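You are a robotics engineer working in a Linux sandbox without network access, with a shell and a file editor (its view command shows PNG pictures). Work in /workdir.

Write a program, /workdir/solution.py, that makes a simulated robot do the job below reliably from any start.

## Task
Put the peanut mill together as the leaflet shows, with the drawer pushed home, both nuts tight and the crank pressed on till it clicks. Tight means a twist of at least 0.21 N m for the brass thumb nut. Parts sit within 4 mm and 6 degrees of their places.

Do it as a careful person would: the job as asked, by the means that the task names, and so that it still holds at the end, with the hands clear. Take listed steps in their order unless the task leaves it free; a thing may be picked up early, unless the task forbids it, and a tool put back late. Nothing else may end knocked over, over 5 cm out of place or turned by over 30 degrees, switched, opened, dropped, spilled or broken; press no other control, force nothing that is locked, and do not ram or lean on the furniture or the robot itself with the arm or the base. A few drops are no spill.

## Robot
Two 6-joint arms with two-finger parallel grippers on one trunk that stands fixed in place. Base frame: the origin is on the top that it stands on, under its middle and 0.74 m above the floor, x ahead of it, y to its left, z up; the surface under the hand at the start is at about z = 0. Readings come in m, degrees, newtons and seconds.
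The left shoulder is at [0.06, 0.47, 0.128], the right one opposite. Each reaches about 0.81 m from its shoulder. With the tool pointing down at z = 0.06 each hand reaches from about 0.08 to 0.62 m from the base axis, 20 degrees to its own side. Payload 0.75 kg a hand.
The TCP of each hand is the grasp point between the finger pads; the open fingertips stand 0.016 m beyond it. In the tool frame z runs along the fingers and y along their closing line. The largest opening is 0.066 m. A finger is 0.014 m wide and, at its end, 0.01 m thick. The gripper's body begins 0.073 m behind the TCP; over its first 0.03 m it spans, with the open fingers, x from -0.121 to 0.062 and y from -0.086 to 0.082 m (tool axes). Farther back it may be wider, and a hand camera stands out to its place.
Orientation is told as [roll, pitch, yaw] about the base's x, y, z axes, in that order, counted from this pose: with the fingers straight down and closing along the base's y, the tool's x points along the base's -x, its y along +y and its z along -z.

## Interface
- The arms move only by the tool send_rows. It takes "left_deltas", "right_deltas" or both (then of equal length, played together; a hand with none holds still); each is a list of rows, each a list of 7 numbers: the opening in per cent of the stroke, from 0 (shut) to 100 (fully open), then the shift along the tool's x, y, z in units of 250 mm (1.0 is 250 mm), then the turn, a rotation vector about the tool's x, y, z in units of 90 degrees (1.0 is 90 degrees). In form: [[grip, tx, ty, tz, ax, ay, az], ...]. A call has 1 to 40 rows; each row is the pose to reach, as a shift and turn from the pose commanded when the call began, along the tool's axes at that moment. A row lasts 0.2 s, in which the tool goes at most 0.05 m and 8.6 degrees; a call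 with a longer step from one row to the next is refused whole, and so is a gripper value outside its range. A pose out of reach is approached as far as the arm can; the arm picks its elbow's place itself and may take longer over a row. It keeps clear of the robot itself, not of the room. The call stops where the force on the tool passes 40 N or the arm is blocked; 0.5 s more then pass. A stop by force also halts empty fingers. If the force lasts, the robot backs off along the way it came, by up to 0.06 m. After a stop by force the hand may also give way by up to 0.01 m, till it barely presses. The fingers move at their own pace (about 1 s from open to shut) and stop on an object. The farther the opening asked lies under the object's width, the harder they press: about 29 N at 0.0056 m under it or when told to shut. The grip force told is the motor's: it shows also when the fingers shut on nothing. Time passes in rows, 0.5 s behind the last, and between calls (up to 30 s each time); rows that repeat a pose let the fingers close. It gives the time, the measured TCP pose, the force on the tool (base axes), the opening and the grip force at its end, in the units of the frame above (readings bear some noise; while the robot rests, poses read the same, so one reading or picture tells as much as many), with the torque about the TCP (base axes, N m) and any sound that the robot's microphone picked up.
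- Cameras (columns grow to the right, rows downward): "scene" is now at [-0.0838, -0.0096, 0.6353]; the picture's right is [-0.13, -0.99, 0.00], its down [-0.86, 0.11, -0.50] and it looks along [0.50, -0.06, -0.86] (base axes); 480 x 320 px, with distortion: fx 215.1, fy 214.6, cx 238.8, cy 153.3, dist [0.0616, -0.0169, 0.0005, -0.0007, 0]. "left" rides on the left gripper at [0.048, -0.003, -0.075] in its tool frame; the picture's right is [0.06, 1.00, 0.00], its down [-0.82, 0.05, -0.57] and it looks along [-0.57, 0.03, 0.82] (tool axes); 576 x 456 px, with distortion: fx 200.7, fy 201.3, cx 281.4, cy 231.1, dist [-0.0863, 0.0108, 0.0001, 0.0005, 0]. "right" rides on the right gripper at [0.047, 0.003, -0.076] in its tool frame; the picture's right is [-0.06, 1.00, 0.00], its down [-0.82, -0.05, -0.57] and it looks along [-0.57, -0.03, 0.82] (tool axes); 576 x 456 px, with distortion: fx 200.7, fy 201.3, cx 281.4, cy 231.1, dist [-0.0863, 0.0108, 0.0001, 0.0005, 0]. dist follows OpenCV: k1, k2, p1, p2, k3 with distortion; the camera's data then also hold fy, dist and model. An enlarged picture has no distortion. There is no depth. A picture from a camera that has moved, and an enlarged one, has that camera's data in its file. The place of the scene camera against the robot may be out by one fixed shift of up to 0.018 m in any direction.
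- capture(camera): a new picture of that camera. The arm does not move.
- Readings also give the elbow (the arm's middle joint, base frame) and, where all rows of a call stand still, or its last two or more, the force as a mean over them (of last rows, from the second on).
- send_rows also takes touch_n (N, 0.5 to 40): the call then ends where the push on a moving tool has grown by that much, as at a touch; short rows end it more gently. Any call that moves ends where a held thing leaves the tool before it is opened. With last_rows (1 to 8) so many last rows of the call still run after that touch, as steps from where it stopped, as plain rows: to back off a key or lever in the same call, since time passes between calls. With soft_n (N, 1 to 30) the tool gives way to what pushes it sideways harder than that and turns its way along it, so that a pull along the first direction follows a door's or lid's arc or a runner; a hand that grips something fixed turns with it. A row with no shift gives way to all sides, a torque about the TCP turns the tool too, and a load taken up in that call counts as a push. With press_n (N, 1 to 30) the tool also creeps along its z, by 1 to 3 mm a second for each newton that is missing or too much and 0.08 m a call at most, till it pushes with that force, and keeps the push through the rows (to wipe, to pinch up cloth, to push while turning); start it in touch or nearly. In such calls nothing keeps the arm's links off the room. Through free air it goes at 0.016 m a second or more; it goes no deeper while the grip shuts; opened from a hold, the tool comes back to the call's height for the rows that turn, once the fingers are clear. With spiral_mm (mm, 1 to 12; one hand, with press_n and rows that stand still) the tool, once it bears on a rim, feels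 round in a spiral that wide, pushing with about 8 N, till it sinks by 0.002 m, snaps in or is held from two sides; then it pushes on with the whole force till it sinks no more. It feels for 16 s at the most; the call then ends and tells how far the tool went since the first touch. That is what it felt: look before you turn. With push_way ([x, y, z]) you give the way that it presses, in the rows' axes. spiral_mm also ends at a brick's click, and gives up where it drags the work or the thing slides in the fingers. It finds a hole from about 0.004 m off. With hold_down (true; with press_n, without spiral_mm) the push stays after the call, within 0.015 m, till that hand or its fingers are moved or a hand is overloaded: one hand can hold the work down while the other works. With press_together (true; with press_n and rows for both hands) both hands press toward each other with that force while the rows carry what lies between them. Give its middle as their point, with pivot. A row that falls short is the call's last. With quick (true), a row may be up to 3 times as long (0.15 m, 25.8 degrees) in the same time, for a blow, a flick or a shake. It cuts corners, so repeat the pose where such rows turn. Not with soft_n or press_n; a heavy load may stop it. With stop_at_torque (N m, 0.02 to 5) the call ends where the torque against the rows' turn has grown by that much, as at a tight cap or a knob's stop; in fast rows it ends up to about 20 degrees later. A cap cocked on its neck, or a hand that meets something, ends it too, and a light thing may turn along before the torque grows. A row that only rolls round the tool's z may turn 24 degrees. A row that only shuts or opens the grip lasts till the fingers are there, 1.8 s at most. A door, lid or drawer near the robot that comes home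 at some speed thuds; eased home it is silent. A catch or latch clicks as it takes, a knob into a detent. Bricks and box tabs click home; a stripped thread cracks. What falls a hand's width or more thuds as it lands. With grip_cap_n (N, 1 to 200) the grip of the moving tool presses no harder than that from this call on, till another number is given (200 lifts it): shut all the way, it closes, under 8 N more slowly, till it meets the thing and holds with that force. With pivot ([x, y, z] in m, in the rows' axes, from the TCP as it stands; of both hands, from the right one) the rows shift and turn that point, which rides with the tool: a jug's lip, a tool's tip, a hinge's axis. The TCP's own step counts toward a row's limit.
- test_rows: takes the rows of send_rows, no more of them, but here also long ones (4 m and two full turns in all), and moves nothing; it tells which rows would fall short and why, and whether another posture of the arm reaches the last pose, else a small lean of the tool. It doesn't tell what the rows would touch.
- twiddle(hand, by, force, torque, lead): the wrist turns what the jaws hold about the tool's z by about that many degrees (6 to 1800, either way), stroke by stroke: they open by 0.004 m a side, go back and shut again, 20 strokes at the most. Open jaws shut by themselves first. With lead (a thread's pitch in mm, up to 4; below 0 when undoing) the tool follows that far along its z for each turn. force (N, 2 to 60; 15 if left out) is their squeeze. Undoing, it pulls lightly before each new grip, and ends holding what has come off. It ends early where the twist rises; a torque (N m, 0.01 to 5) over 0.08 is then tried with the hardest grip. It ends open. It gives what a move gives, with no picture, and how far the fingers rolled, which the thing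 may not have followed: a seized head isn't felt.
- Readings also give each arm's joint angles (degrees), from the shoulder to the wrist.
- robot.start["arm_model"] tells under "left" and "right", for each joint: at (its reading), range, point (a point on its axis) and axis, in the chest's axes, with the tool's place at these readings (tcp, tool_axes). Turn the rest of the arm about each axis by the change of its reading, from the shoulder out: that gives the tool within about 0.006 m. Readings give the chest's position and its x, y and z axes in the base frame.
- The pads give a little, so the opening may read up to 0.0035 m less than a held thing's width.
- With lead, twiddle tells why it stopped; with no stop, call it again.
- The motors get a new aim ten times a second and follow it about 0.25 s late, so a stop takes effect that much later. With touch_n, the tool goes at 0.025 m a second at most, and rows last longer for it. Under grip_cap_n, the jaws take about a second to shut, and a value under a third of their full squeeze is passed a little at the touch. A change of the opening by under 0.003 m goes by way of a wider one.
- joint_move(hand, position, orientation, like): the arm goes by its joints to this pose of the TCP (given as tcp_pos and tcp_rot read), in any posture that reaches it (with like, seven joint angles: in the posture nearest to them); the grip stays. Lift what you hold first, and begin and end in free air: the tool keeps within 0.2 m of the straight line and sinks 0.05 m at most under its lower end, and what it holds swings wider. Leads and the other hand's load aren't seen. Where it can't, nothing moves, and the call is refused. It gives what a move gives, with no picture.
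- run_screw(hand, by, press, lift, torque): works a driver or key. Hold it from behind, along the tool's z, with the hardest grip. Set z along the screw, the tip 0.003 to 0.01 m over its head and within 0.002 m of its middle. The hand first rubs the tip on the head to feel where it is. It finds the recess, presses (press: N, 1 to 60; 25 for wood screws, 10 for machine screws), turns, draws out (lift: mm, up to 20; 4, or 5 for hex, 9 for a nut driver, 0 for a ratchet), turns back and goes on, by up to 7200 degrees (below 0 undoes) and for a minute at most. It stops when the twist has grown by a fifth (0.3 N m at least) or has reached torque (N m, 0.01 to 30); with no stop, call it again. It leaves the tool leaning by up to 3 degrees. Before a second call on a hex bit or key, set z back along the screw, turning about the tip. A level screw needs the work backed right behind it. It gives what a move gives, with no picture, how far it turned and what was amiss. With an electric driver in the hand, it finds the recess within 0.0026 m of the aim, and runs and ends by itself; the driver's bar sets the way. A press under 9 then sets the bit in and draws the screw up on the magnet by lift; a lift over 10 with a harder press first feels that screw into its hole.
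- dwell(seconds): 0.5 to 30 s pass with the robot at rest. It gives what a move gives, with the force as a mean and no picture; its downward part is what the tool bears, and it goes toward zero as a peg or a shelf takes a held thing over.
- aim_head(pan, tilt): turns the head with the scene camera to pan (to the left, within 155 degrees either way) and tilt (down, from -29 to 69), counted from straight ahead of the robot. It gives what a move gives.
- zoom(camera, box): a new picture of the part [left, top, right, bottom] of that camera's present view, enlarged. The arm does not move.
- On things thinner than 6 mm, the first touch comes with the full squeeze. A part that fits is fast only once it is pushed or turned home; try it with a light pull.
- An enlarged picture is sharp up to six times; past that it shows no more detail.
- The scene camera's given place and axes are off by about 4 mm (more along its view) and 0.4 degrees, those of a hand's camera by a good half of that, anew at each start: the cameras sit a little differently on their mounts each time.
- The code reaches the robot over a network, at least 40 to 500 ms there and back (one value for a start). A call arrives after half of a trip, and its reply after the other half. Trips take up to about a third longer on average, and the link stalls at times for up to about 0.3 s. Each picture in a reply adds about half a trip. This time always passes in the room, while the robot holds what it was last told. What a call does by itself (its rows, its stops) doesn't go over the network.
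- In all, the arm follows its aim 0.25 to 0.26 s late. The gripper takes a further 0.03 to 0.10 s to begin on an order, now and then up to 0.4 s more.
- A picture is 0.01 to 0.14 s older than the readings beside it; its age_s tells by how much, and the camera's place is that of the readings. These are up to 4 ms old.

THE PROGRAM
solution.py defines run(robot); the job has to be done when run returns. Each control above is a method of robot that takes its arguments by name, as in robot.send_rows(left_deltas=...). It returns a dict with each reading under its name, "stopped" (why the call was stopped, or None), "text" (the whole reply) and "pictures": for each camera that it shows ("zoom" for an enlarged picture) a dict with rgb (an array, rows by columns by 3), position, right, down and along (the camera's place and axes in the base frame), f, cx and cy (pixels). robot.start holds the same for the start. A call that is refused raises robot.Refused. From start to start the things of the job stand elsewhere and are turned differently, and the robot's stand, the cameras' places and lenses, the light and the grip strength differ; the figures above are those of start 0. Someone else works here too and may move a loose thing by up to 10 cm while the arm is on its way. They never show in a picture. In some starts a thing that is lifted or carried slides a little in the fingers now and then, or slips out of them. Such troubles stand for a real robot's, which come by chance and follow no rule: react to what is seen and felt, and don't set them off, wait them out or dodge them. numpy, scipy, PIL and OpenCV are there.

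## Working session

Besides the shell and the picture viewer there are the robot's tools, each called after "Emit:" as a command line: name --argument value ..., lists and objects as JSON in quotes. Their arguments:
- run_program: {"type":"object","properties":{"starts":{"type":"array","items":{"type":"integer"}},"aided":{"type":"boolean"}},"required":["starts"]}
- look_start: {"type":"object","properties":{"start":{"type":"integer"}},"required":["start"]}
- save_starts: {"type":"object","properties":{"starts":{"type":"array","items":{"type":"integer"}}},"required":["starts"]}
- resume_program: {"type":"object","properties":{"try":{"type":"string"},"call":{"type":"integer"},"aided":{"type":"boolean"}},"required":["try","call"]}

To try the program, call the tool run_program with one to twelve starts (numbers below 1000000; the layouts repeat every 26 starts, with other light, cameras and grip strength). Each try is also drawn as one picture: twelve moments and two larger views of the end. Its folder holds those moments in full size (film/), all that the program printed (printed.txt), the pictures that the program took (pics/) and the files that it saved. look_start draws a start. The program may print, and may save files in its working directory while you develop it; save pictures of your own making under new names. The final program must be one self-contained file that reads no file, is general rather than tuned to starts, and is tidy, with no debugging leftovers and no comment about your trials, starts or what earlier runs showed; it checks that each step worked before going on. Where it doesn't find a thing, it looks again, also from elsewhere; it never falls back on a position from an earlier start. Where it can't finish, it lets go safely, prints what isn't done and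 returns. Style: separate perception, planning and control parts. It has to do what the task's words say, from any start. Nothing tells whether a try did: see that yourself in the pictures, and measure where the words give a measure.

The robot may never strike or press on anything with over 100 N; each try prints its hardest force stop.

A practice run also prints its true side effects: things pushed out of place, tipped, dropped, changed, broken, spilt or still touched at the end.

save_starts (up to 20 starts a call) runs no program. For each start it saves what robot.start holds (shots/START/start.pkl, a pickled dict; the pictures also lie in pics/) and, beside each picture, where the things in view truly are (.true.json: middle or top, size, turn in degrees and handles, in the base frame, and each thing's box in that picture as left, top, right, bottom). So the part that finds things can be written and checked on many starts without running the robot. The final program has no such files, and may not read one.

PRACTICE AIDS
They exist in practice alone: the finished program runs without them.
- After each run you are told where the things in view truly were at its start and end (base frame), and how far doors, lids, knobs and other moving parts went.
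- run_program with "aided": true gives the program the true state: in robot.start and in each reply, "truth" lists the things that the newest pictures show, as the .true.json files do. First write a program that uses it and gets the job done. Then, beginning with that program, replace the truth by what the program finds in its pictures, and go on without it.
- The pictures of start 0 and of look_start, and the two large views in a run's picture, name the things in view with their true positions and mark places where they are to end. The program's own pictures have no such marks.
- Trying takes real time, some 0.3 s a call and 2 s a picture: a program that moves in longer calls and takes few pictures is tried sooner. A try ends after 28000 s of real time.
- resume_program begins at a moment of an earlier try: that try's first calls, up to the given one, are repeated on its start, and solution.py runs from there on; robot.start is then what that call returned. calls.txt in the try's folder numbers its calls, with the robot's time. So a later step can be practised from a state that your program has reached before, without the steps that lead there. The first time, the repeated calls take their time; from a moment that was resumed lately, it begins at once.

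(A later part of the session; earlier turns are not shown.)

```bash
cd /workdir; cut -c1-230 runs/007_start0/log.txt; ls runs/007_start0 | tr '\n' ' '
```

```text
[0 0s] --- survey []
[2 0s]  see scene body OK 0.90/817 moved [ 0.3  0.  -1.3] [-0.1  0.   0. ]  f428 1.1s
[2 0s]  see scene cover OK 0.97/207 moved [-0.2  0.1  0.7] [-0. -0.  0.] in mill [ -81.5 -265.5    4.3] [ 0.  -0.   0.3] f468 0.6s
[2 0s]  see scene ring OK 0.98/114 moved [ 0.  -0.   0.2] [-0.  0.  0.] in mill [-181.2 -240.4    4.1] [ 0.  -0.   0.3] f468 0.4s
[2 0s]  see scene crank OK 0.93/175 moved [-0.1 -0.1  0.2] [-0.   0.   0.1] in mill [-169.2 -322.3    4.1] [ 0.  -0.   2.6] f468 0.4s
[2 0s]  see scene hopper OK 0.79/345 moved [0.  0.1 0.2] [-0.   0.   0.1] in mill [  20.2 -291.2    4.1] [0.  0.  2.8] f468 0.8s
[2 0s]  see scene drawer OK 0.75/318 moved [ 0.4  0.7 -0.2] [-0.  -0.   1.2] in mill [-11.6 224.    3.9] [ 0.  -0.   2.4] f428 0.7s
[2 0s]  see scene near nut OK 0.89/44 moved [ 0.  0. -0.] [-0. -0. -0.] in mill [-98.4 252.5   4. ] [ 0.  -0.   0.4] f428 0.3s
[2 0s]  see scene far nut OK 0.92/45 moved [-0.   0.2  0. ] [0. 0. 0.] in mill [-95.8 187.4   4. ] [ 0.  -0.   0.4] f428 0.4s
[2 0s]  see scene spindle OK 0.88/94 moved [ 0.3 -0.5 -0. ] [ 0. -0.  0.] in mill [ -75.7 -386.3    4. ] [ 0.  -0.   0.4] f468 0.6s
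[3 32s]   move r   175.9 to [ 300. -360.  240.] err [-1.   1.  -1.9] [ 0.5  0.3 -0.4] F [2. 2. 3.] gap 66.0 dq [-0.17 -0.04  0.4   0.6  -0.26  0.25]
[3 32s] === checkpoint 3 calibrate ['left'] offsets [0. 0. 0. 0. 0. 0.] [0. 0. 0. 0. 0. 0.]
[4 38s]   move l   401.5 to [214. 122. 190.] err [ 0.7  1.1 -5.4] [ 0.8 -0.6  0.3] F [-2.  4. -1.] gap 66.2 dq [ 0.33  0.33  0.61 -0.96 -0.43  0.73]
[5 38s]  see left  left OK 0.99/84 moved [-0.5  3.4 -3.2] [ 0.1 -0.  -0.1]  f297 0.6s
[5 38s]  see left  body OK 0.83/930 moved [-1.   3.3 -2.2] [0.8 0.5 5.4]  f297 1.8s
[5 38s] === checkpoint 5 fit_drawer [] offsets [-0.3 -0.2  0.   0.2 -0.8 -5.6] [0. 0. 0. 0. 0. 0.]
[5 38s] --- pick ['left', 'drawer']
[6 47s]   move l   229.3 to [249. 327.  93.] err [-0.5  2.   0.4] [-0.3  0.2 -0.7] F [ 3. -3.  0.] gap 30.2 dq [-0.67 -0.37  0.24  0.46  0.12 -1.57]
[7 47s]  see left  drawer OK 0.82/328 moved [ 1.3  0.6 -0. ] [-0.1 -0.1  0.1] in mill [-11.1 224.3   3.3] [-0.  -0.   2.4] f336 1.0s
[8 51s]   move l    20.5 to [249. 328.  73.] err [-1.2 -1.9 -0.8] [0.4 0.2 0. ] F [0. 1. 2.] gap 30.2 dq [ 0.73  0.4  -0.19 -0.26  0.18  0.87]
[9 53s]   move l     2.4 to [249. 328.  73.] err [ 0.3 -0.1  1.2] [-0.3  0.1  0.6] F [ 2. -4. -1.] gap 30.2 dq [-0.26 -0.16 -0.12  0.31  0.17  0.19]
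[10 53s]  see left  drawer OK 0.81/325 moved [0.  0.2 0.2] [-0.  -0.1  0. ] in mill [-11.1 224.3   3.4] [-0.1 -0.   2.4] f289 0.9s
[11 57s]   move l    31.4 to [249. 328.  43.] err [ 0.8 -0.1 -0.3] [ 0.  -0.2 -0.2] F [1. 1. 2.] gap 30.2 dq [ 0.    0.1  -0.02 -0.14 -0.21 -0.1 ]
[12 59s]   move l     0.9 to [249. 328.  43.] err [-1.9  0.7 -0.1] [ 0.2  0.3 -0.3] F [ 4. -3. -1.] gap 30.2 dq [ 0.11 -0.16  0.18  0.04  0.27 -0.21]
[13 61s]   move l     2.0 to [249. 328.  43.] err [ 3.5 -1.6  1.8] [-0.3 -0.3  0.1] F [-4.  2.  0.] gap 30.2 dq [-0.23  0.16 -0.61  0.05  0.03 -0.14]
[14 62s]   move l     4.3 to [249. 328.  43.] err [-1.2 -0.4 -1.3] [0.2 0.1 0. ] F [ 5. -4. -1.] gap 30.2 dq [ 0.33  0.17  0.16 -0.13 -0.18  0.43]
[15 64s]   move l     1.8 to [249. 328.  43.] err [0.  0.4 0.7] [-0.  -0.1  0.3] F [-1. -1. -3.] gap 30.2 dq [-0.05 -0.18  0.02 -0.04  0.1   0.29]
[16 66s]   move l     0.8 to [249. 328.  43.] err [ 1.1 -2.   1.1] [-0.4 -0.1 -0.4] F [-2.  2.  0.] gap 30.2 dq [ 0.02  0.01 -0.28  0.32 -0.08 -0.56]
[17 67s]   grip l 0 gap 3.2 force 28.9
[18 70s]   move l    30.0 to [250. 326.  74.] err [-1.2  1.9 -1.3] [ 0.5  0.2 -0. ] F [-1. -0. -5.] gap 3.2 dq [ 0.02  0.03  0.27 -0.31  0.11  0.15]
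[19 79s]   move l   271.9 to [ 99. 101.  75.] err [ 1.4  1.3 -2.6] [ 0.5 -0.7 -0.3] F [ 0. -1.  2.] gap 3.2 dq [ 0.18  0.3   0.16 -0.87 -0.01  0.28]
[20 79s]  see left  body OK 0.94/82 moved [ 0.9  2.8 -0.3] [ 0.2 -0.   0.2]  f215 1.5s
[20 79s]  see left  drawer OK 0.67/284 0.69/286 moved [-0.2 -1.3  0.2] [ 0.7 -0.5 -0.2] in mill [-162.3   -1.5   32.6] [ 1.1 -1.2 -0.7] f215 2.3s
[21 79s]  see scene body OK 0.81/812 moved [ 0.2  0.1 -0.7] [-0.   0.   0.1]  f736 0.6s
[21 79s]  see scene drawer OK 0.87/291 moved [-1.2 -1.3  0.4] [-0.4 -0.   0.2] in mill [-163.5   -2.5   32.9] [ 0.6 -1.2 -0.6] f736 0.4s
[22 88s]   move l    19.2 to [101. 102.  55.] err [ 1.9  1.4 -0.3] [ 0.5 -0.2  0.5] F [-1. -1.  2.] gap 3.2 dq [-0.19  0.08 -0.04 -0.27  0.4   0.49]
[23 89s]   move l     2.4 to [101. 102.  55.] err [ 0.1 -0.1 -0.8] [-0.2 -0.   0.1] F [ 0. -5. -0.] gap 3.2 dq [ 0.    0.01  0.16 -0.02 -0.33  0.15]
[24 91s]   move l     0.8 to [101. 102.  55.] err [-1.4 -0.7  1.1] [0.  0.4 0.1] F [-0.  2. -4.] gap 3.2 dq [ 0.03  0.01 -0.26  0.44  0.3  -0.06]
[25 93s]   move l     1.9 to [101. 102.  55.] err [ 0.5  0.8 -0.7] [-0.1 -0.2 -0.7] F [ 1. -6. -1.] gap 3.2 dq [-0.02 -0.13  0.36 -0.15 -0.37 -0.6 ]
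[26 94s]   move l     1.2 to [101. 102.  55.] err [ 0.2 -0.1  0.8] [0.3 0.  0.1] F [-0.  4. -0.] gap 3.2 dq [-0.01  0.09 -0.31 -0.04  0.49  0.15]
[27 96s]   move l     0.9 to [101. 102.  55.] err [-0.7  0.3 -0.7] [-0.   0.2  0.1] F [-0. -5.  0.] gap 3.2 dq [ 0.01 -0.01  0.17  0.21 -0.18  0.04]
[28 96s]  see left  body OK 0.68/48 0.52/62 moved [-0.   0.4 -0.2] [0. 0. 0.]  f197 1.6s
[28 96s]  see left  drawer OK 0.73/287 moved [ 0.1 -0.  -0. ] [-0.1 -0.   0. ] in mill [-163.5   -0.3   14.6] [-0.2  0.1  0.2] f197 0.3s
[29 96s]  see scene body OK 0.81/829 moved [ 0.1  0.  -0.2] [-0.  0. -0.]  f724 0.6s
[29 96s]  see scene drawer OK 0.88/327 moved [ 0.2 -0.7  0. ] [-0.2 -0.  -0. ] in mill [-163.4   -1.    14.7] [-0.4  0.1  0.3] f724 0.4s
[30 102s]   move l     0.9 to [101. 102.  55.] err [ 0.  -0.4  0.4] [-0.2 -0.1 -0. ] F [ 0.  4. -0.] gap 3.2 dq [ 0.05 -0.07  0.02 -0.1  -0.11  0.07]
[31 104s]   move l T  10.0 to [111. 102.  55.] err [ 0.4 -0.2 -0.1] [0.2 0.1 0.3] F [-2.  5. -2.] gap 3.2 dq [-0.09  0.19 -0.25  0.08  0.31  0.15]
[32 107s]   move l T  11.6 to [123. 102.  55.] err [ 1.  -1.4 -0.1] [0.1 0.2 0.3] F [-1.  5.  0.] gap 3.2 dq [-0.18  0.34 -0.47  0.15  0.29  0.03]
[33 110s]   move l T  12.1 to [136. 102.  55.] err [-0.1 -1.  -0.1] [0.1 0.1 0.3] F [-2.  6. -2.] gap 3.2 dq [ 0.    0.27 -0.36  0.1   0.25  0.24]
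[34 114s]   move l T  25.1 to [161. 102.  55.] err [ 0.3 -0.3 -0.4] [-0.   0.   0.3] F [-1.  4. -1.] gap 3.2 dq [-0.06  0.08 -0.03  0.04 -0.08  0.22]
[35 116s]   move l T   3.2 to [161. 102.  51.] err [ 0.6 -0.7  2.2] [-0.2  0.   0.2] F [ 1. -0. 12.] gap 3.2 dq [-0.09 -0.22 -0.17  0.08  0.16  0.07]
[35 116s] --- release ['left', 'drawer']
[36 117s]   grip l 19 gap 19.2 force 0.0
[37 120s]   move l    50.0 to [162. 102. 101.] err [ 0.5  0.4 -2.2] [ 0.5  0.3 -0. ] F [ 0.  0. -4.] gap 19.2 dq [-0.16  0.43 -0.13  0.15  0.22 -0.26]
[37 120s] === checkpoint 37 push_drawer_home [] offsets [-0.4  0.1 -0.4  0.3 -0.8 -5.8] [0. 0. 0. 0. 0. 0.]
[38 120s]  see left  drawer OK 0.78/248 moved [-0.2 -0.3  0.7] [-0.3 -0.1  0. ] in mill [-102.5   -0.9   14.1] [-0.5 -0.1  0.3] f320 1.3s
[39 127s]   move l    99.2 to [86. 66. 47.] err [-0.5 -0.7  2.5] [-0.4 -0.3 -0.3] F [ 0. -1.  2.] gap 0.0 dq [ 0.22 -0.34 -0.01 -0.34 -0.03  0.1 ]
[40 129s]   move l     5.2 to [90. 66. 47.] err [-0.6 -0.9  0.6] [ 0.2 -0.2  0.1] F [-1.  5.  0.] gap 0.0 dq [ 0.2   0.17 -0.4  -0.24  0.38  0.43]
[41 130s]   move l     1.3 to [90. 66. 47.] err [ 0.2  1.3 -3.1] [0.1 0.  0. ] F [ 0. -5.  0.] gap 0.0 dq [-0.04  0.16  0.43  0.01 -0.46 -0.03]
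[42 132s]   move l     3.4 to [90. 66. 47.] err [ 0.2 -0.3  0.5] [0.2 0.2 0.1] F [-0.  1. -2.] gap 0.0 dq [-0.1   0.1  -0.26  0.17  0.33 -0.06]
[43 136s]   move l T  31.0 to [122.  66.  47.] err [-0.6 -0.9  3.1] [-0.7  0.1 -0.1] F [-1.  5. -0.] gap 0.0 dq [ 0.01 -0.54  0.18  0.22 -0.33 -0.18]
[44 139s]   move l T  18.1 to [139.  65.  47.] err [-1.6 -0.9  2.9] [-0.7 -0.   0. ] F [-2.  5. -0.] gap 0.0 dq [ 0.2  -0.54  0.23  0.1  -0.34  0.17]
[45 142s]   move l T   8.2 to [145.  65.  47.] err [-4.6 -0.7  2.8] [-0.6  0.  -0.3] F [-3.  6.  2.] gap 0.0 dq [ 0.58 -0.61  0.36  0.14 -0.31  0.23]
[46 144s]   move l    10.8 to [130.  65.  47.] err [-0.7  2.7 -1.9] [ 0.3  0.2 -0.7] F [ 0. -3.  2.] gap 0.0 dq [-0.06 -0.11  0.6   0.22 -0.19 -0.85]
[47 146s]   move l    62.0 to [130.  65. 107.] err [-1.6 -2.1  1. ] [-0.1 -0.2  0.2] F [ 0. -1. -3.] gap 65.6 dq [ 0.36  0.18 -0.45 -0.21  0.13  0.6 ]
[47 146s] --- check_seated ['left', 'drawer']
[48 146s]  see left  body OK 0.77/635 moved [ 0.3  1.3 -1. ] [-0.4  0.1  0.4]  f449 1.2s
[48 146s]  see left  drawer OK 0.72/171 moved [ 0.2 -0.6  0. ] [ 0.  -0.1 -0. ] in mill [-55.9  -0.6  12. ] [ 0.  -0.1 -0. ] f449 0.8s
[48 146s]    truth {'name': 'peanut mill body', 'centre': [0.223, 0.069, 0.063], 'yaw': -90.0, 'tilt': 0, 'foot_top_z': [0.0, 0.125]}
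[48 146s]    truth {'name': 'mill drawer', 'centre': [0.21, 0.067, 0.037], 'yaw': -90.0, 'tilt': 0, 'foot_top_z': [0.014, 0.059]}
[48 146s]    truth {'name': 'drawer tray', 'centre': [0.224, 0.289, 0.007], 'yaw': -88.0, 'tilt': 0, 'foot_top_z': [0.0, 0.014]}
[49 155s]   move l   400.0 to [300. 400. 240.] err [-1.7  3.1 -3.8] [-1.6  0.9  0.8] F [-4.  1. -3.] gap 65.6 dq [-2.03 -0.18  0.89  1.81 -0.23 -1.21]
[49 155s] === checkpoint 49 calibrate ['right'] offsets [-0.5  0.3 -0.6  0.3 -0.3 -6.1] [0. 0. 0. 0. 0. 0.]
[50 160s]   move r   380.4 to [219.   8. 190.] err [-0.5 -2.6 -2.3] [-0.9 -0.7  0. ] F [-2. -8. -3.] gap 66.0 dq [ 0.33 -0.16  0.67 -0.92  0.1   0.23]
[51 160s]  see right right OK 0.97/84 moved [ 0.5  1.6 -1.9] [ 0.  0. -0.]  f309 0.4s
[51 160s]  see right body OK 0.59/889 0.65/936 moved [-9.  -1.6  2.1] [-0.3  0.6  0.6]  f309 2.8s
[51 160s] === checkpoint 51 stack ['ring'] offsets [-0.4  0.2 -0.6  0.3 -0.3 -6.1] [-0.4  0.2  0.2 -0.5 -0.8  0.2]
[51 160s] --- pick ['right', 'ring']
[52 171s]   move r   285.8 to [  34. -174.   73.] err [ 3.2 -2.2 -1.3] [-0.3 -0.7  0.8] F [0. 1. 2.] gap 66.0 dq [-0.03 -0.17  0.75 -0.77 -0.22 -0.31]
[53 171s]  see right ring OK 0.73/248 moved [ 2.2  1.1 -3.1] [ 0.1  0.1 -0.1] in mill [-181.1 -240.4    1.9] [-0.   0.   0.4] f673 0.6s
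[54 175s]   move r    19.6 to [  42. -174.   54.] err [0.4 1.6 0.2] [ 0.3  0.3 -0.3] F [1. 1. 3.] gap 66.0 dq [-0.29  0.01 -0.17  0.11 -0.24 -0.02]
[55 176s]   move r     1.7 to [  42. -174.   54.] err [-1.2 -1.4 -0.2] [-0.2 -0.3 -0.2] F [1. 1. 1.] gap 66.0 dq [ 0.42  0.09  0.04 -0.09  0.38  0.56]
[56 178s]   move r     1.8 to [  42. -174.   54.] err [-0.7  2.  -0.2] [ 0.4  0.4 -0.1] F [-0. -1. -2.] gap 66.0 dq [-0.13  0.06 -0.18  0.15 -0.41  0.04]
[57 180s]   move r     2.1 to [  42. -174.   54.] err [ 0.5 -1.5 -0.4] [-0.2 -0.3  0.2] F [-1.  3. -2.] gap 66.0 dq [ 0.16 -0.02  0.23 -0.23  0.15  0.07]
[58 181s]   move r     1.6 to [  42. -174.   54.] err [-0.8  3.7  2.3] [ 0.6  0.2 -0. ] F [ 0. -2. -1.] gap 66.0 dq [-0.07 -0.01 -0.59 -0.04 -0.01 -0.01]
[59 183s]   move r     4.4 to [  42. -174.   54.] err [-0.1 -2.4 -1.3] [-0.3 -0.1 -0.2] F [-1.  0.  1.] gap 66.0 dq [0.15 0.04 0.3  0.07 0.11 0.25]
[60 183s]  see right ring OK 0.68/254 0.80/254 moved [0.3 0.1 0.3] [-0.5  0.9 -0.1] in mill [-180.8 -240.3    2.2] [-0.5  0.8  0.4] f631 1.3s
[61 188s]   move r    26.1 to [  54. -174.   30.] err [ 1.2  0.4 -1.5] [-0.   0.1  0. ] F [-0.  0.  1.] gap 66.0 dq [-0.33  0.18  0.07  0.01 -0.38 -0.23]
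[62 190s]   move r     1.9 to [  54. -174.   30.] err [-0.8  0.9  1.8] [-0.1 -0.3  0.3] F [ 1.  0. -4.] gap 66.0 dq [ 0.23 -0.01 -0.38 -0.07  0.57 -0.19]
[63 191s]   move r     2.2 to [  54. -174.   30.] err [ 0.6 -2.6 -1.2] [-0.1 -0.  -0.1] F [-2.  3. -1.] gap 66.0 dq [ 0.02 -0.13  0.51 -0.04 -0.16  0.26]
[64 193s]   move r     2.9 to [  54. -174.   30.] err [0.7 2.1 2.4] [ 0.2  0.  -0.5] F [-1. -3. -0.] gap 66.0 dq [-0.25 -0.1  -0.5   0.14  0.39 -0.  ]
[65 195s]   move r     3.2 to [  54. -174.   30.] err [-0.3 -1.5 -1. ] [-0.   0.2  0.3] F [0. 0. 2.] gap 66.0 dq [ 0.06 -0.15  0.43  0.02 -0.39 -0.14]
[66 196s]   move r     1.8 to [  54. -174.   30.] err [-0.4  3.   1.1] [ 0.1 -0.1 -0.1] F [ 3. -4.  0.] gap 66.0 dq [-0.    0.32 -0.7  -0.06  0.39 -0.04]
[67 198s]   grip r 0 gap 55.3 force 29.3
[68 201s]   move r    30.0 to [  54. -170.   61.] err [ 0.7 -1.  -1.8] [-0.2  0.1 -0.1] F [-0.  0. -6.] gap 55.3 dq [-0.17  0.1   0.26  0.11 -0.29 -0.03]
[69 211s]   move r   305.1 to [234.  65. 132.] err [-0.2 -1.8 -8.3] [-0.6  0.7 -0.3] F [-1.  2.  1.] gap 55.3 dq [-0.18  0.48  0.6   0.49 -0.25  0.05]
[70 211s]  see right body OK 0.71/397 moved [ 0.5  2.2 -1.5] [ 0.1  0.5 -0.2]  f308 1.3s
[70 211s]  see right ring OK 0.83/167 moved [-2.9  0.7  0.1] [-0.1 -0.2 -0. ] in mill [-4.5 -3.2 95.5] [-0.7  0.6 72. ] f308 0.7s
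[71 211s]  see scene body OK 0.82/907 moved [ 0.2  0.  -0.2] [ 0. -0. -0.]  f1049 0.5s
[71 211s]  see scene ring FAIL 0.44/9 0.43/9 moved [ 0.  0. -0.] [ 0. -0.  0.] in mill [-4.5 -3.2 95.5] [-0.7  0.6 72. ] f1049 0.7s
[72 218s]   move r    10.7 to [238.  64. 115.] err [-1.6 -3.  -3.7] [-0.9  0.3  0.1] F [ 1. -0. -1.] gap 55.3 dq [ 0.07  0.06  0.35 -0.03  0.54 -0.04]
[73 220s]   move r     5.0 to [238.  64. 115.] err [0.5 2.1 3.6] [0.7 0.2 0. ] F [-0. -0. -3.] gap 55.3 dq [-0.14 -0.05 -0.45  0.57 -0.05 -0.33]
[74 222s]   move r     4.2 to [238.  64. 115.] err [-1.5 -2.9 -4.4] [-1.   0.1  0.4] F [-0. -0. -1.] gap 55.3 dq [ 0.07  0.12  0.41 -0.07  0.42 -0.37]
[75 223s]   move r     5.5 to [238.  64. 115.] err [1.  3.3 3.7] [ 0.6 -0.3  0.1] F [-2. -3. -4.] gap 55.3 dq [ 0.05  0.13 -0.74 -0.14 -0.07  0.01]
[76 225s]   move r     5.1 to [238.  64. 115.] err [ 0.1 -2.7 -4.7] [-0.6  0.3 -0.1] F [ 2.  6. -1.] gap 55.3 dq [-0.11  0.08  0.62  0.05 -0.09  0.03]
[77 227s]   move r     5.4 to [238.  64. 115.] err [-0.6  1.   1.2] [-0.1 -0.2  0.1] F [ 0. -0. -4.] gap 55.3 dq [ 0.16  0.09 -0.38 -0.27  0.29  0.12]
[78 227s]  see right body OK 0.76/374 moved [0.2 0.6 0.3] [0.1 0.1 0. ]  f310 1.2s
[78 227s]  see right ring OK 0.76/161 moved [-0.  0. -0.] [0.  0.1 0. ] in mill [-0.7  1.2 87.5] [-0.3 -0.1 72.3] f310 0.2s
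[79 227s]  see scene body OK 0.81/923 moved [ 0.1  0.  -0.1] [ 0. -0. -0.]  f1049 0.5s
[79 227s]  see scene ring FAIL 0.00/9 0.64/16 moved [-0.  0.  0.] [-0.  0.  0.] in mill [-0.7  1.2 87.5] [-0.3 -0.1 72.3] f1049 0.5s
[80 232s]   move r     2.0 to [239.  64. 115.] err [ 0.8 -1.2 -2. ] [ 0.   0.3 -0.2] F [ 1.  6. -2.] gap 55.3 dq [-0.23 -0.03  0.43  0.4  -0.32 -0.16]
[81 234s]   move r     2.5 to [239.  64. 115.] err [-0.3  1.3  2.7] [ 0.2 -0.3  0.1] F [-0. -5. -3.] gap 55.3 dq [ 0.16 -0.04 -0.39 -0.31  0.18  0.2 ]
[82 236s]   move r     3.0 to [239.  64. 115.] err [-0.   0.1 -0.4] [ 0.2  0.  -0.1] F [-0.  2. -0.] gap 55.3 dq [ 0.01 -0.05  0.2   0.   -0.31  0.13]
[83 238s]   move r     0.4 to [239.  64. 115.] err [ 0.4 -0.4  0.3] [-0.2 -0.1 -0.1] F [-2. -6. -2.] gap 55.3 dq [ 0.   -0.   -0.1  -0.2   0.24  0.18]
[84 239s]   move r     0.7 to [239.  64. 115.] err [-0.8  0.1 -1.3] [0.2 0.3 0. ] F [-0.  2.  0.] gap 55.3 dq [-0.03 -0.01  0.3   0.42 -0.36 -0.16]
[85 241s]   move r     1.6 to [239.  64. 115.] err [0.9 1.1 4.4] [-0.  -0.3 -0. ] F [-2. -7. -2.] gap 55.3 dq [ 0.05 -0.01 -0.84 -0.37  0.75  0.16]
[86 241s]  see right body OK 0.76/370 moved [0.1 0.4 0.2] [0.1 0.  0. ]  f310 1.5s
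[86 241s]  see right ring OK 0.79/165 moved [-0. -0.  0.] [-0.  0.  0.] in mill [ 1.   1.6 90.6] [-0.3 -0.2 72.1] f310 0.1s
[87 241s]  see scene body OK 0.81/949 moved [ 0. -0. -0.] [-0. -0. -0.]  f1050 0.6s
[87 241s]  see scene ring FAIL 0.00/9 0.63/14 moved [ 0.  0. -0.] [ 0.  0. -0.] in mill [ 1.   1.6 90.6] [-0.3 -0.2 72.1] f1050 0.7s
[88 247s]   move r     4.8 to [239.  64. 115.] err [-0.2 -0.6 -5. ] [ 0.1 -0.1  0.3] F [ 2.  6. -2.] gap 55.3 dq [-0.02  0.06  0.93  0.1  -1.13 -0.34]
[89 249s]   move r     5.0 to [239.  64. 115.] err [ 0.1 -1.3 -1.7] [-0.3  0.1 -0.1] F [ 1. -0. -5.] gap 55.3 dq [-0.06  0.04  0.18  0.01  0.12  0.07]
[90 251s]   move r     2.1 to [239.  64. 115.] err [1.2 2.7 4.8] [ 0.5 -0.2  0.1] F [-0. -3. -4.] gap 55.3 dq [-0.05  0.05 -0.85  0.11  0.23 -0.17]
[91 253s]   move r     5.6 to [239.  64. 115.] err [-0.3 -1.1 -1.6] [-0.2  0.  -0.1] F [ 2.  4. -1.] gap 55.3 dq [ 0.03 -0.03  0.3  -0.11 -0.05  0.13]
[92 254s]   move r     2.0 to [239.  64. 115.] err [-0.6 -0.1  2.1] [-0.2  0.2  0. ] F [-2. -5. -3.] gap 55.3 dq [ 0.01 -0.04 -0.41  0.14  0.67 -0.02]
[93 256s]   move r     2.2 to [239.  64. 115.] err [ 0.1 -0.2 -3. ] [ 0.2 -0.  -0. ] F [-0.  2.  1.] gap 55.3 dq [-0.03  0.02  0.62  0.07 -0.84 -0.04]
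[94 256s]  see right body OK 0.74/364 moved [0.  0.5 0.3] [0.1 0.  0. ]  f310 1.5s
[94 256s]  see right ring OK 0.65/159 0.64/159 moved [-0. -0.  0.] [-0.  0.  0.] in mill [ 0.1  0.1 82.9] [-0.  -0.1 72. ] f310 0.9s
[95 256s]  see scene body OK 0.81/899 moved [ 0. -0. -0.] [ 0. -0. -0.]  f1050 0.5s
[95 256s]  see scene ring FAIL 0.60/13 0.70/14 moved [ 0.  0. -0.] [ 0.  0. -0.] in mill [ 0.1  0.1 82.9] [-0.  -0.1 72. ] f1050 0.5s
[96 263s]   move r T   5.7 to [239.  64. 106.] err [0.8 0.3 4.3] [ 0.6 -0.2 -0.1] F [-0.  0.  4.] gap 55.3 dq [-0.07 -0.45  0.07  0.02 -0.23  0.02]
[97 263s]  see right body OK 0.75/355 moved [0.2 0.  0.2] [ 0. -0.  0.]  f310 0.4s
[97 263s]  see right ring OK 0.64/160 0.64/160 moved [-0. -0.  0.] [ 0.  0. -0.] in mill [ 1.1  1.1 81.5] [ 0.3 -0.5 71.9] f310 0.8s
[98 263s]  see scene body OK 0.82/899 moved [ 0. -0. -0.] [ 0.  0. -0.]  f1050 0.5s
[98 263s]  see scene ring FAIL 0.01/15 0.68/17 moved [ 0. -0. -0.] [0. 0. 0.] in mill [ 1.1  1.1 81.5] [ 0.3 -0.5 71.9] f1050 0.6s
[98 263s] --- release ['right', 'ring']
[99 268s]   grip r 66 gap 65.8 force 0.0
[100 271s]   move r    45.0 to [234.  46. 151.] err [ 0.6 -1.2  0.1] [-0.1 -0.1  0.1] F [2. 8. 1.] gap 65.8 dq [-0.09 -0.12  0.14 -0.03  0.11 -0.18]
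[100 271s] --- check_seated ['right', 'ring']
[101 271s]  see right body OK 0.79/422 moved [-0.1  0.5 -1.1] [-0.  0.  0.]  f507 1.0s
[101 271s]  see right ring OK 0.76/172 moved [-1.2 -2.6 -5.6] [-0.9  0.1 -0. ] in mill [-0.1 -1.5 76. ] [-0.4  0.2 71.9] f507 0.7s
[101 271s]    truth {'name': 'peanut mill body', 'centre': [0.223, 0.069, 0.063], 'yaw': -90.0, 'tilt': 0, 'foot_top_z': [0.0, 0.125]}
[101 271s]    truth {'name': 'grinding ring', 'centre': [0.233, 0.069, 0.085], 'yaw': -18.0, 'tilt': 0, 'foot_top_z': [0.074, 0.096]}
[101 271s] === checkpoint 101 end offsets [-0.7  0.2 -0.5  0.2 -0.3 -6.1] [-0.1 -0.4  0.7 -1.1 -0.9  0.2]
[101 271s] real time 372
calls.txt ck101.bin ck3.bin ck37.bin ck49.bin ck5.bin ck51.bin film film.png log.txt pics printed.txt solution.py v001.jpg v002.jpg v005.jpg v007.jpg v010.jpg v020.jpg v021.jpg v028.jpg v029.jpg v038.jpg v048.jpg v051.jpg v053.jpg v060.jpg v070.jpg v071.jpg v078.jpg v079.jpg v086.jpg v087.jpg v094.jpg v095.jpg v097.jpg v098.jpg v101.jpg views.pkl 
```

```bash
cd /workdir; ls; ls dev runs; wc -l dev/*.py
```

```text
dev
mont.py
pics
runs
shots
solution.py
start0
dev:
arm.py
base0.py
belief.py
build.py
cal_body.py
cal_dr.py
cal_fing.py
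cal_parts.py
calib.py
devtail.py
dv.py
edges.py
geo.py
head.py
job.py
kin.py
link.py
mat.py
parts.py
plan.py
search.py
shapes.py
sight.py
solids.py
t_search.py

runs:
002_start0
003_start0
004_start0
005_start0
006_start1
006_start10
006_start11
006_start12
006_start2
006_start3
006_start4
006_start5
006_start6
006_start7
006_start8
006_start9
007_start0
   92 dev/arm.py
   36 dev/base0.py
  100 dev/belief.py
   13 dev/build.py
   27 dev/cal_body.py
   34 dev/cal_dr.py
   47 dev/cal_fing.py
   42 dev/cal_parts.py
   43 dev/calib.py
   98 dev/devtail.py
   56 dev/dv.py
  236 dev/edges.py
   76 dev/geo.py
   20 dev/head.py
  193 dev/job.py
   62 dev/kin.py
   30 dev/link.py
   43 dev/mat.py
   81 dev/parts.py
   89 dev/plan.py
   75 dev/search.py
   88 dev/shapes.py
   80 dev/sight.py
  138 dev/solids.py
   15 dev/t_search.py
 1814 total
```

```bash
cd /workdir/dev; cat head.py geo.py mat.py solids.py shapes.py
```

```text
"""Put the peanut mill together as its leaflet shows.

Perception fits the outlines of the parts to the pictures and keeps one Kalman filter over the parts,
the cameras and the arms' errors. Planning picks grasps and paths that are in reach and clear of
everything else. Control moves the soft joints with their friction allowed for. The job checks every
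step by sight or feel and repeats it where it has not worked.
"""
from dataclasses import dataclass
from functools import cached_property

import cv2
import numpy as np
from scipy.spatial import ConvexHull
from scipy.spatial.transform import Rotation

HANDS = ("left", "right")


class Trouble(Exception):
    """A step did not work."""
# ----------------------------------------------------------------------------
# Geometry
# ----------------------------------------------------------------------------
MM = 0.001
EX, EY, EZ = np.eye(3)
TOOL_DOWN = np.diag([-1.0, 1.0, -1.0])


def vec(*values):
    return np.array(values, float)


def unit(v):
    return v / (np.linalg.norm(v, axis=-1, keepdims=True) + 1e-12)


def rot(rotvec):
    return Rotation.from_rotvec(np.array(rotvec, float)).as_matrix()


def rotvec_of(matrix):
    return Rotation.from_matrix(matrix).as_rotvec()


def about(axis, degrees):
    return rot(np.asarray(axis, float) * np.radians(degrees))


def rot_between(a, b):
    """The smallest rotation that takes direction a to direction b."""
    axis = np.cross(a, b)
    return rot(unit(axis) * np.arctan2(np.linalg.norm(axis), a @ b))


def wrap(degrees, period=360.0):
    return (degrees + period / 2) % period - period / 2


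class Pose:
    """A rigid frame: rotation matrix R and origin p."""

    def __init__(self, p=(0, 0, 0), R=None):
        self.p = np.array(p, float)
        self.R = np.eye(3) if R is None else np.array(R, float)

    def __mul__(self, other):
        return Pose(self.p + self.R @ other.p, self.R @ other.R)

    def __call__(self, points):
        return np.asarray(points, float) @ self.R.T + self.p

    def inv(self):
        return Pose(-self.R.T @ self.p, self.R.T)

    def shifted(self, offset):
        return Pose(self.p + offset, self.R)

    def nudged(self, step):
        """Shift by step[:3] and turn about the own origin by step[3:], both in the outer axes."""
        return Pose(self.p + step[:3], rot(step[3:]) @ self.R)

    def minus(self, other):
        """The step by which `other` has to be nudged to become this pose."""
        return np.r_[self.p - other.p, rotvec_of(self.R @ other.R.T)]

    @property
    def yaw(self):
        return np.degrees(np.arctan2(self.R[1, 0], self.R[0, 0]))

    @property
    def lean(self):
        return np.degrees(np.arccos(np.clip(self.R[2, 2], -1, 1)))


def upright(p, yaw=0.0):
    return Pose(p, about(EZ, yaw))
# ----------------------------------------------------------------------------
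# Perception: materials
# ----------------------------------------------------------------------------
TONE_FLOOR = 18.0
UNKNOWN, FINGER, GROUND, IRON, WALNUT, BEECH, BRASS, RED, STEEL, CHROME = range(10)

# The ground is a tray or the table. Shiny and unknown materials have no colour of their own.
COLOURS = {GROUND: [(185, 180, 160), (160, 120, 75)], IRON: [(55, 55, 56)], WALNUT: [(140, 85, 48)],
           BEECH: [(150, 110, 70)], BRASS: [(170, 130, 35)], RED: [(175, 50, 42)], STEEL: [(150, 150, 146)]}


def contrast_table():
    """For each pair of materials the direction in which the tone changes between them, or zeros."""
    table = np.zeros((10, 10, 3))
    tones = {material: np.log(np.array(colours) + TONE_FLOOR) for material, colours in COLOURS.items()}
    for a in tones:
        for b in tones:
            changes = tones[a] - tones[b]
            if IRON not in (a, b):
                changes -= changes.mean(1, keepdims=True)
            way = unit(unit(changes).sum(0))
            if np.all(changes @ way > 0.25):
                table[a, b] = way
    return table


CONTRAST = contrast_table()


def colour_masks(tones):
    """Where a picture of the table (logarithms of red, green, blue) has the colour of each material."""
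    warm, yellow, light = tones[..., 0] - tones[..., 1], tones[..., 1] - tones[..., 2], tones.mean(-1)
    grey = (np.abs(warm - 0.03) < 0.12) & (np.abs(yellow - 0.07) < 0.14)
    wood = (warm > 0.13) & (warm < 0.5) & (yellow > 0.18) & (yellow < 0.58)
    table, tray = np.median(light[wood]) if wood.any() else np.median(light), np.percentile(light, 92)
    masks = np.ones((10, *light.shape), np.float32)
    masks[IRON] = grey & (light < table - 0.12)
    masks[STEEL] = grey & (light > table - 0.3) & ((light < tray - 0.1) | (yellow < 0.08))
    masks[CHROME] = 0.4 * ((warm < 0.45) & (yellow < 0.5) & (light > table - 0.4) & (light < tray - 0.08)) * (1 + 1.5 * grey)
    masks[WALNUT] = masks[BEECH] = wood
    masks[BRASS] = (yellow > 0.5) & (warm < 0.5)
    masks[RED] = (warm > 0.55) & (yellow < 0.3)
    return masks
# ----------------------------------------------------------------------------
# Perception: solids that can be ray-cast and outlined
# ----------------------------------------------------------------------------
class Block:
    """A convex solid given by its corners (mm)."""

    def __init__(self, corners, material, lines=()):
        self.corners = np.array(corners, float) * MM
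        self.material = material
        self.lines = [(self.corners[a], self.corners[b]) for a, b in lines]
        self.planes = np.unique(np.round(ConvexHull(self.corners).equations, 7), axis=0)

    def hit(self, origin, rays):
        """Distance along each ray to the surface (inf for a miss), and the face that is met."""
        slope = rays @ self.planes[:, :3].T
        height = self.planes[:, :3] @ origin + self.planes[:, 3]
        t = -height / np.where(np.abs(slope) < 1e-12, 1e-12, slope)
        entries = np.where(slope < 0, t, -np.inf)
        enter, leave = entries.max(1), np.where(slope >= 0, t, np.inf).min(1)
        return np.where((enter < leave) & (enter > 0), enter, np.inf), entries.argmax(1)

    def outline(self, eye, count):
        """Points on the edges, with their tangents."""
        for a, b in self.lines:
            n = count(np.linalg.norm(b - a))
            yield a + np.outer((np.arange(n) + 0.5) / n, b - a), np.tile(unit(b - a), (n, 1))

    def cloud(self, spacing):
        """Points on the faces of the solid's bounding box."""
        low, high = self.corners.min(0), self.corners.max(0)
        ticks = [np.linspace(a, b, int((b - a) / spacing) + 2) for a, b in zip(low, high)]
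        grid = np.stack(np.meshgrid(*ticks), -1).reshape(-1, 3)
        return grid[np.any((grid == low) | (grid == high), 1)]

    def distance(self, points):
        """A lower bound of each point's distance from the solid, negative inside it."""
        return (points @ self.planes[:, :3].T + self.planes[:, 3]).max(1)


def box(x, y, z, material, tracked=True):
    corners = [(a, b, c) for a in x for b in y for c in z]
    lines = [(i, i | bit) for i in range(8) for bit in (1, 2, 4) if not i & bit]
    return Block(corners, material, lines if tracked else ())


class Lathe:
    """A solid of revolution given by a profile of (radius, height) pairs (mm)."""

    def __init__(self, profile, material, at=(0, 0, 0), axes=None, rims=None, sides=None):
        self.profile = np.array(profile, float) * MM
        self.material = material
        self.frame = Pose(vec(*at) * MM, axes)
        self.rims = range(len(profile)) if rims is None else rims
        self.sides = range(len(profile) - 1) if sides is None else sides

    def hit(self, origin, rays):
        o, d = self.frame.inv()(origin), rays @ self.frame.R
        best, face = np.full(len(d), np.inf), np.zeros(len(d), int)
        dz = np.where(np.abs(d[:, 2]) < 1e-9, 1e-9, d[:, 2])
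        flat, inward, offset = d[:, 0] ** 2 + d[:, 1] ** 2, d[:, :2] @ o[:2], o[:2] @ o[:2]
        for k, ((r0, z0), (r1, z1)) in enumerate(zip(self.profile[:-1], self.profile[1:])):
            if abs(z1 - z0) < 1e-7:
                t = (z0 - o[2]) / dz
                r2 = offset + 2 * t * inward + t * t * flat
                roots = [(t, (r2 >= min(r0, r1) ** 2) & (r2 <= max(r0, r1) ** 2))]
            else:
                slope = (r1 - r0) / (z1 - z0)
                r_eye = r0 + slope * (o[2] - z0)
                a = flat - (slope * dz) ** 2 + 1e-14
                b = inward - r_eye * slope * dz
                disc = b * b - a * (offset - r_eye ** 2)
                roots = []
                for sign in (-1, 1):
                    t = (-b + sign * np.sqrt(np.abs(disc))) / a
                    z = o[2] + t * dz
                    roots.append((t, (disc >= 0) & (z >= min(z0, z1)) & (z <= max(z0, z1))))
            for t, valid in roots:
                nearer = valid & (t > 0) & (t < best)
                best[nearer], face[nearer] = t[nearer], k
        return best, face

    def outline(self, eye, count):
        for r, z in self.profile[list(self.rims)]:
            if r > 1e-4:
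                n = count(2 * np.pi * r)
                angle = (np.arange(n) + 0.5) * 2 * np.pi / n
                c, s = np.cos(angle), np.sin(angle)
                yield self.frame(np.c_[r * c, r * s, np.full(n, z)]), np.c_[-s, c, 0 * s] @ self.frame.R.T
        e = self.frame.inv()(eye)
        for k in self.sides:
            (r0, z0), (r1, z1) = self.profile[k:k + 2]
            if abs(z1 - z0) < 1.5 * MM:
                continue
            cosine = (r0 + (r1 - r0) / (z1 - z0) * (e[2] - z0)) / (np.hypot(*e[:2]) + 1e-9)
            if abs(cosine) < 0.98:
                for sign in (-1, 1):
                    angle = np.arctan2(e[1], e[0]) + sign * np.arccos(cosine)
                    out = vec(np.cos(angle), np.sin(angle), 0)
                    a, b = self.frame(out * r0 + EZ * z0), self.frame(out * r1 + EZ * z1)
                    n = count(np.linalg.norm(b - a))
                    yield a + np.outer((np.arange(n) + 0.5) / n, b - a), np.tile(unit(b - a), (n, 1))

    def cloud(self, spacing):
        circles = []
        for a, b in zip(self.profile[:-1], self.profile[1:]):
            for r, z in np.linspace(a, b, int(np.linalg.norm(b - a) / spacing) + 2):
                angle = np.linspace(0, 2 * np.pi, int(2 * np.pi * r / spacing) + 4, endpoint=False)
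                circles.append(np.c_[r * np.cos(angle), r * np.sin(angle), np.full(len(angle), z)])
        return self.frame(np.concatenate(circles))


class Thing:
    """Solids at a pose."""

    def __init__(self, solids, pose):
        self.solids, self.pose = solids, pose

    def at(self, pose):
        return Thing(self.solids, pose)

    def cloud(self, spacing):
        return self.pose(np.concatenate([solid.cloud(spacing) for solid in self.solids]))


def cast(eye, rays, things):
    """For each ray the distance to the first surface, that surface's number and its material."""
    depth, surface = np.full(len(rays), np.inf), np.full(len(rays), -1)
    material = np.full(len(rays), GROUND)
    number = 0
    for thing in things:
        origin, local = thing.pose.inv()(eye), rays @ thing.pose.R
        for solid in thing.solids:
            t, face = solid.hit(origin, local)
            nearer = t < depth
            depth[nearer], surface[nearer] = t[nearer], number + face[nearer]
            material[nearer] = solid.material
            number += 100
    return depth, surface, material
# ----------------------------------------------------------------------------
# Perception: the shapes of the mill's parts (mm)
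# ----------------------------------------------------------------------------
# The mill's frame lies on the table under the centre pin; the drawer goes in along +x.
STUD_Y = 83.6
BODY = [box((-90.4, 69.6), (-110.3, 110.3), (0, 12), IRON),
        box((-56.1, 57.6), (-99.6, 99.6), (59.1, 73.1), WALNUT),
        Lathe([(34.6, 73.1), (34.6, 80.2), (29.35, 80.2), (29.35, 73.1)], IRON),
        Lathe([(4, 73.1), (4, 123), (2, 125), (0, 125)], CHROME, rims=(1,), sides=(0,))]
for side in (-1, 1):
    BODY += [box((-56.1, 56), (side * 43.3, side * 96.5), (12, 59.1), WALNUT),
             Lathe([(10, 73.1), (10, 95.5), (0, 95.5)], IRON, (0, side * STUD_Y, 0)),
             Lathe([(4, 95.5), (4, 108), (2.5, 109.5), (0, 109.5)], CHROME, (0, side * STUD_Y, 0),
                   rims=(1,), sides=(0,))]

# A part's frame lies in the middle of its underside; the drawer's lies at the back of its front board.
ALONG_MINUS_X = np.array([[0, 0, -1], [0, 1, 0], [1, 0, 0]])
DRAWER = [box((-7.6, 0), (-47, 47), (0, 45), BEECH),
          box((0, 97), (36.6, 40), (0, 39.7), BEECH), box((0, 97), (-40, -36.6), (0, 39.7), BEECH),
          box((93.6, 97), (-40, 40), (0, 39.7), BEECH), box((0, 97), (-39, 39), (0, 3), BEECH, tracked=False),
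          box((0, 3.4), (-39, 39), (0, 39.7), BEECH, tracked=False),
          Lathe([(4.7, 0), (4.7, 10.7), (9.6, 14.5), (9.6, 23), (8.1, 24.5), (0, 24.5)], BRASS, (-7.6, 0, 26.2),
                ALONG_MINUS_X, rims=(2, 3))]
RING = [Lathe([(28, 0), (28, 22), (19.4, 22), (19.4, 0), (28, 0)], IRON, rims=(0, 1, 2), sides=(0,))]
SPINDLE = [Lathe([(0, 0), (17.3, 0), (17.3, 4), (9, 26), (9, 102), (6, 102), (6, 116.5), (4.5, 118), (0, 118)],
                 CHROME, rims=(1, 4, 6), sides=(2, 3, 5))]
HOPPER = [box((-28, 28), (-95, 95), (0, 4.5), STEEL),
          Lathe([(24, 4.5), (45, 48), (45, 55), (42, 55), (42, 48), (20.2, 4.7), (0, 4.7)], STEEL,
                rims=(2, 3, 5), sides=(0, 1))]
HOPPER += [Lathe([(5, 4.5), (5, 4.6), (0, 4.6)], UNKNOWN, (0, side * STUD_Y, 0), rims=(1,), sides=())
           for side in (-1, 1)]
COVER = [Lathe([(10, 0), (41, 0), (41, 6), (47, 6), (47, 10), (15, 10), (15, 26), (10, 26), (10, 0)], RED,
               rims=(3, 4, 5, 6, 7), sides=(3, 5))]
NUT = [Lathe([(4.3, 0), (9, 0), (9, 6.5), (13.8, 6.5), (13.8, 18), (4.3, 18), (4.3, 0)], BRASS,
             rims=(3, 4, 5), sides=(3,))]
CRANK = [Lathe([(0, 0), (12.9, 0), (12.9, 19.3), (11.9, 20.3), (0, 20.3)], IRON, rims=(1, 2), sides=(1,)),
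         box((-7.4, 7.4), (-77.5, 0), (13.8, 19.5), IRON),
         Lathe([(5.7, 19.5), (7.3, 28.8), (13, 42), (12.7, 49), (10, 53), (0, 54)], WALNUT, (0, -70.2, 0),
               rims=(2, 3, 4), sides=(0, 1, 2))]


@dataclass
class Shape:
    """A part's solids and what a search needs: a round mark on it, and the turn after which it looks the same."""
    solids: list
    mark: list
    mark_at: np.ndarray
    period: float
    stands_at: float = 4 * MM


COLLAR_MARK = [BODY[2], box((-50, 50), (-50, 50), (59.1, 73.1), WALNUT, tracked=False)]
KNOB_MARK = [Lathe([(0, 18), (8, 18), (9.5, 23), (9.5, 29), (8, 34), (0, 35)], BRASS, rims=(2, 3), sides=())]
SHAPES = {"body": Shape(BODY, COLLAR_MARK, vec(0, 0, 0), 360, 0.0),
          "drawer": Shape(DRAWER, KNOB_MARK, vec(-26 * MM, 0, 0), 360),
          "ring": Shape(RING, RING, vec(0, 0, 0), 0),
          "spindle": Shape(SPINDLE, SPINDLE, vec(0, 0, 0), 0),
          "hopper": Shape(HOPPER, HOPPER[1:2], vec(0, 0, 0), 180),
          "near nut": Shape(NUT, NUT, vec(0, 0, 0), 0),
          "far nut": Shape(NUT, NUT, vec(0, 0, 0), 0),
          "cover": Shape(COVER, COVER, vec(0, 0, 0), 0),
          "crank": Shape(CRANK, CRANK[:1], vec(0, 0, 0), 360)}


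def fingertips(gap):
    """The outlines of a hand's fingers as its own camera sees them, in the tool's frame."""
    corners = [(-1.75, 0.3, 16.8), (7.9, 0.3, 16.8), (-1.75, 3.6, 16.8), (7.9, 3.6, 16.8),
               (-11.1, 2.3, -15), (14.8, 2.3, -15), (-11.1, 15.5, -15), (14.8, 15.5, -15)]
    return [Block([(x, side * (gap / MM / 2 + y), z) for x, y, z in corners], IRON, [(0, 1), (0, 4), (3, 7)])
            for side in (-1, 1)]


def gripper(gap):
    """The room that a hand takes up, in the tool's frame; the two fingers come first."""
    slices = [((-3, 9), (-0.3, 4.6), 17.5), ((-13, 16.5), (1.3, 17), -15), ((-28, 28), (4, 30), -48),
              ((-21, 21), (6, 30), -70)]
    fingers = [Block([(x, side * (gap / MM / 2 + y), z) for xs, ys, z in slices for x in xs for y in ys], FINGER)
               for side in (-1, 1)]
    return fingers + HAND_BODY


HAND_BODY = [box((-21, 21), (-86, 86), (-100, -70), FINGER), box((21, 58), (-22, 22), (-105, -66), FINGER),
             box((-45, -21), (-25, 25), (-130, -80), FINGER), box((-121, -45), (-28, 28), (-135, -86), FINGER),
             box((-35, 35), (-35, 35), (-220, -100), FINGER)]

# The robot's fixed parts: the camera's pole at the origin and the foot of an arm under its shoulder.
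POLE = [Lathe([(48, 0), (48, 43), (44, 45), (44, 57), (32, 60), (32, 102), (20, 104), (20, 300)], FINGER)]
ARM_FOOT = [Lathe([(115, 0), (115, 15), (70, 20), (70, 85), (55, 90), (55, 170)], FINGER)]
```

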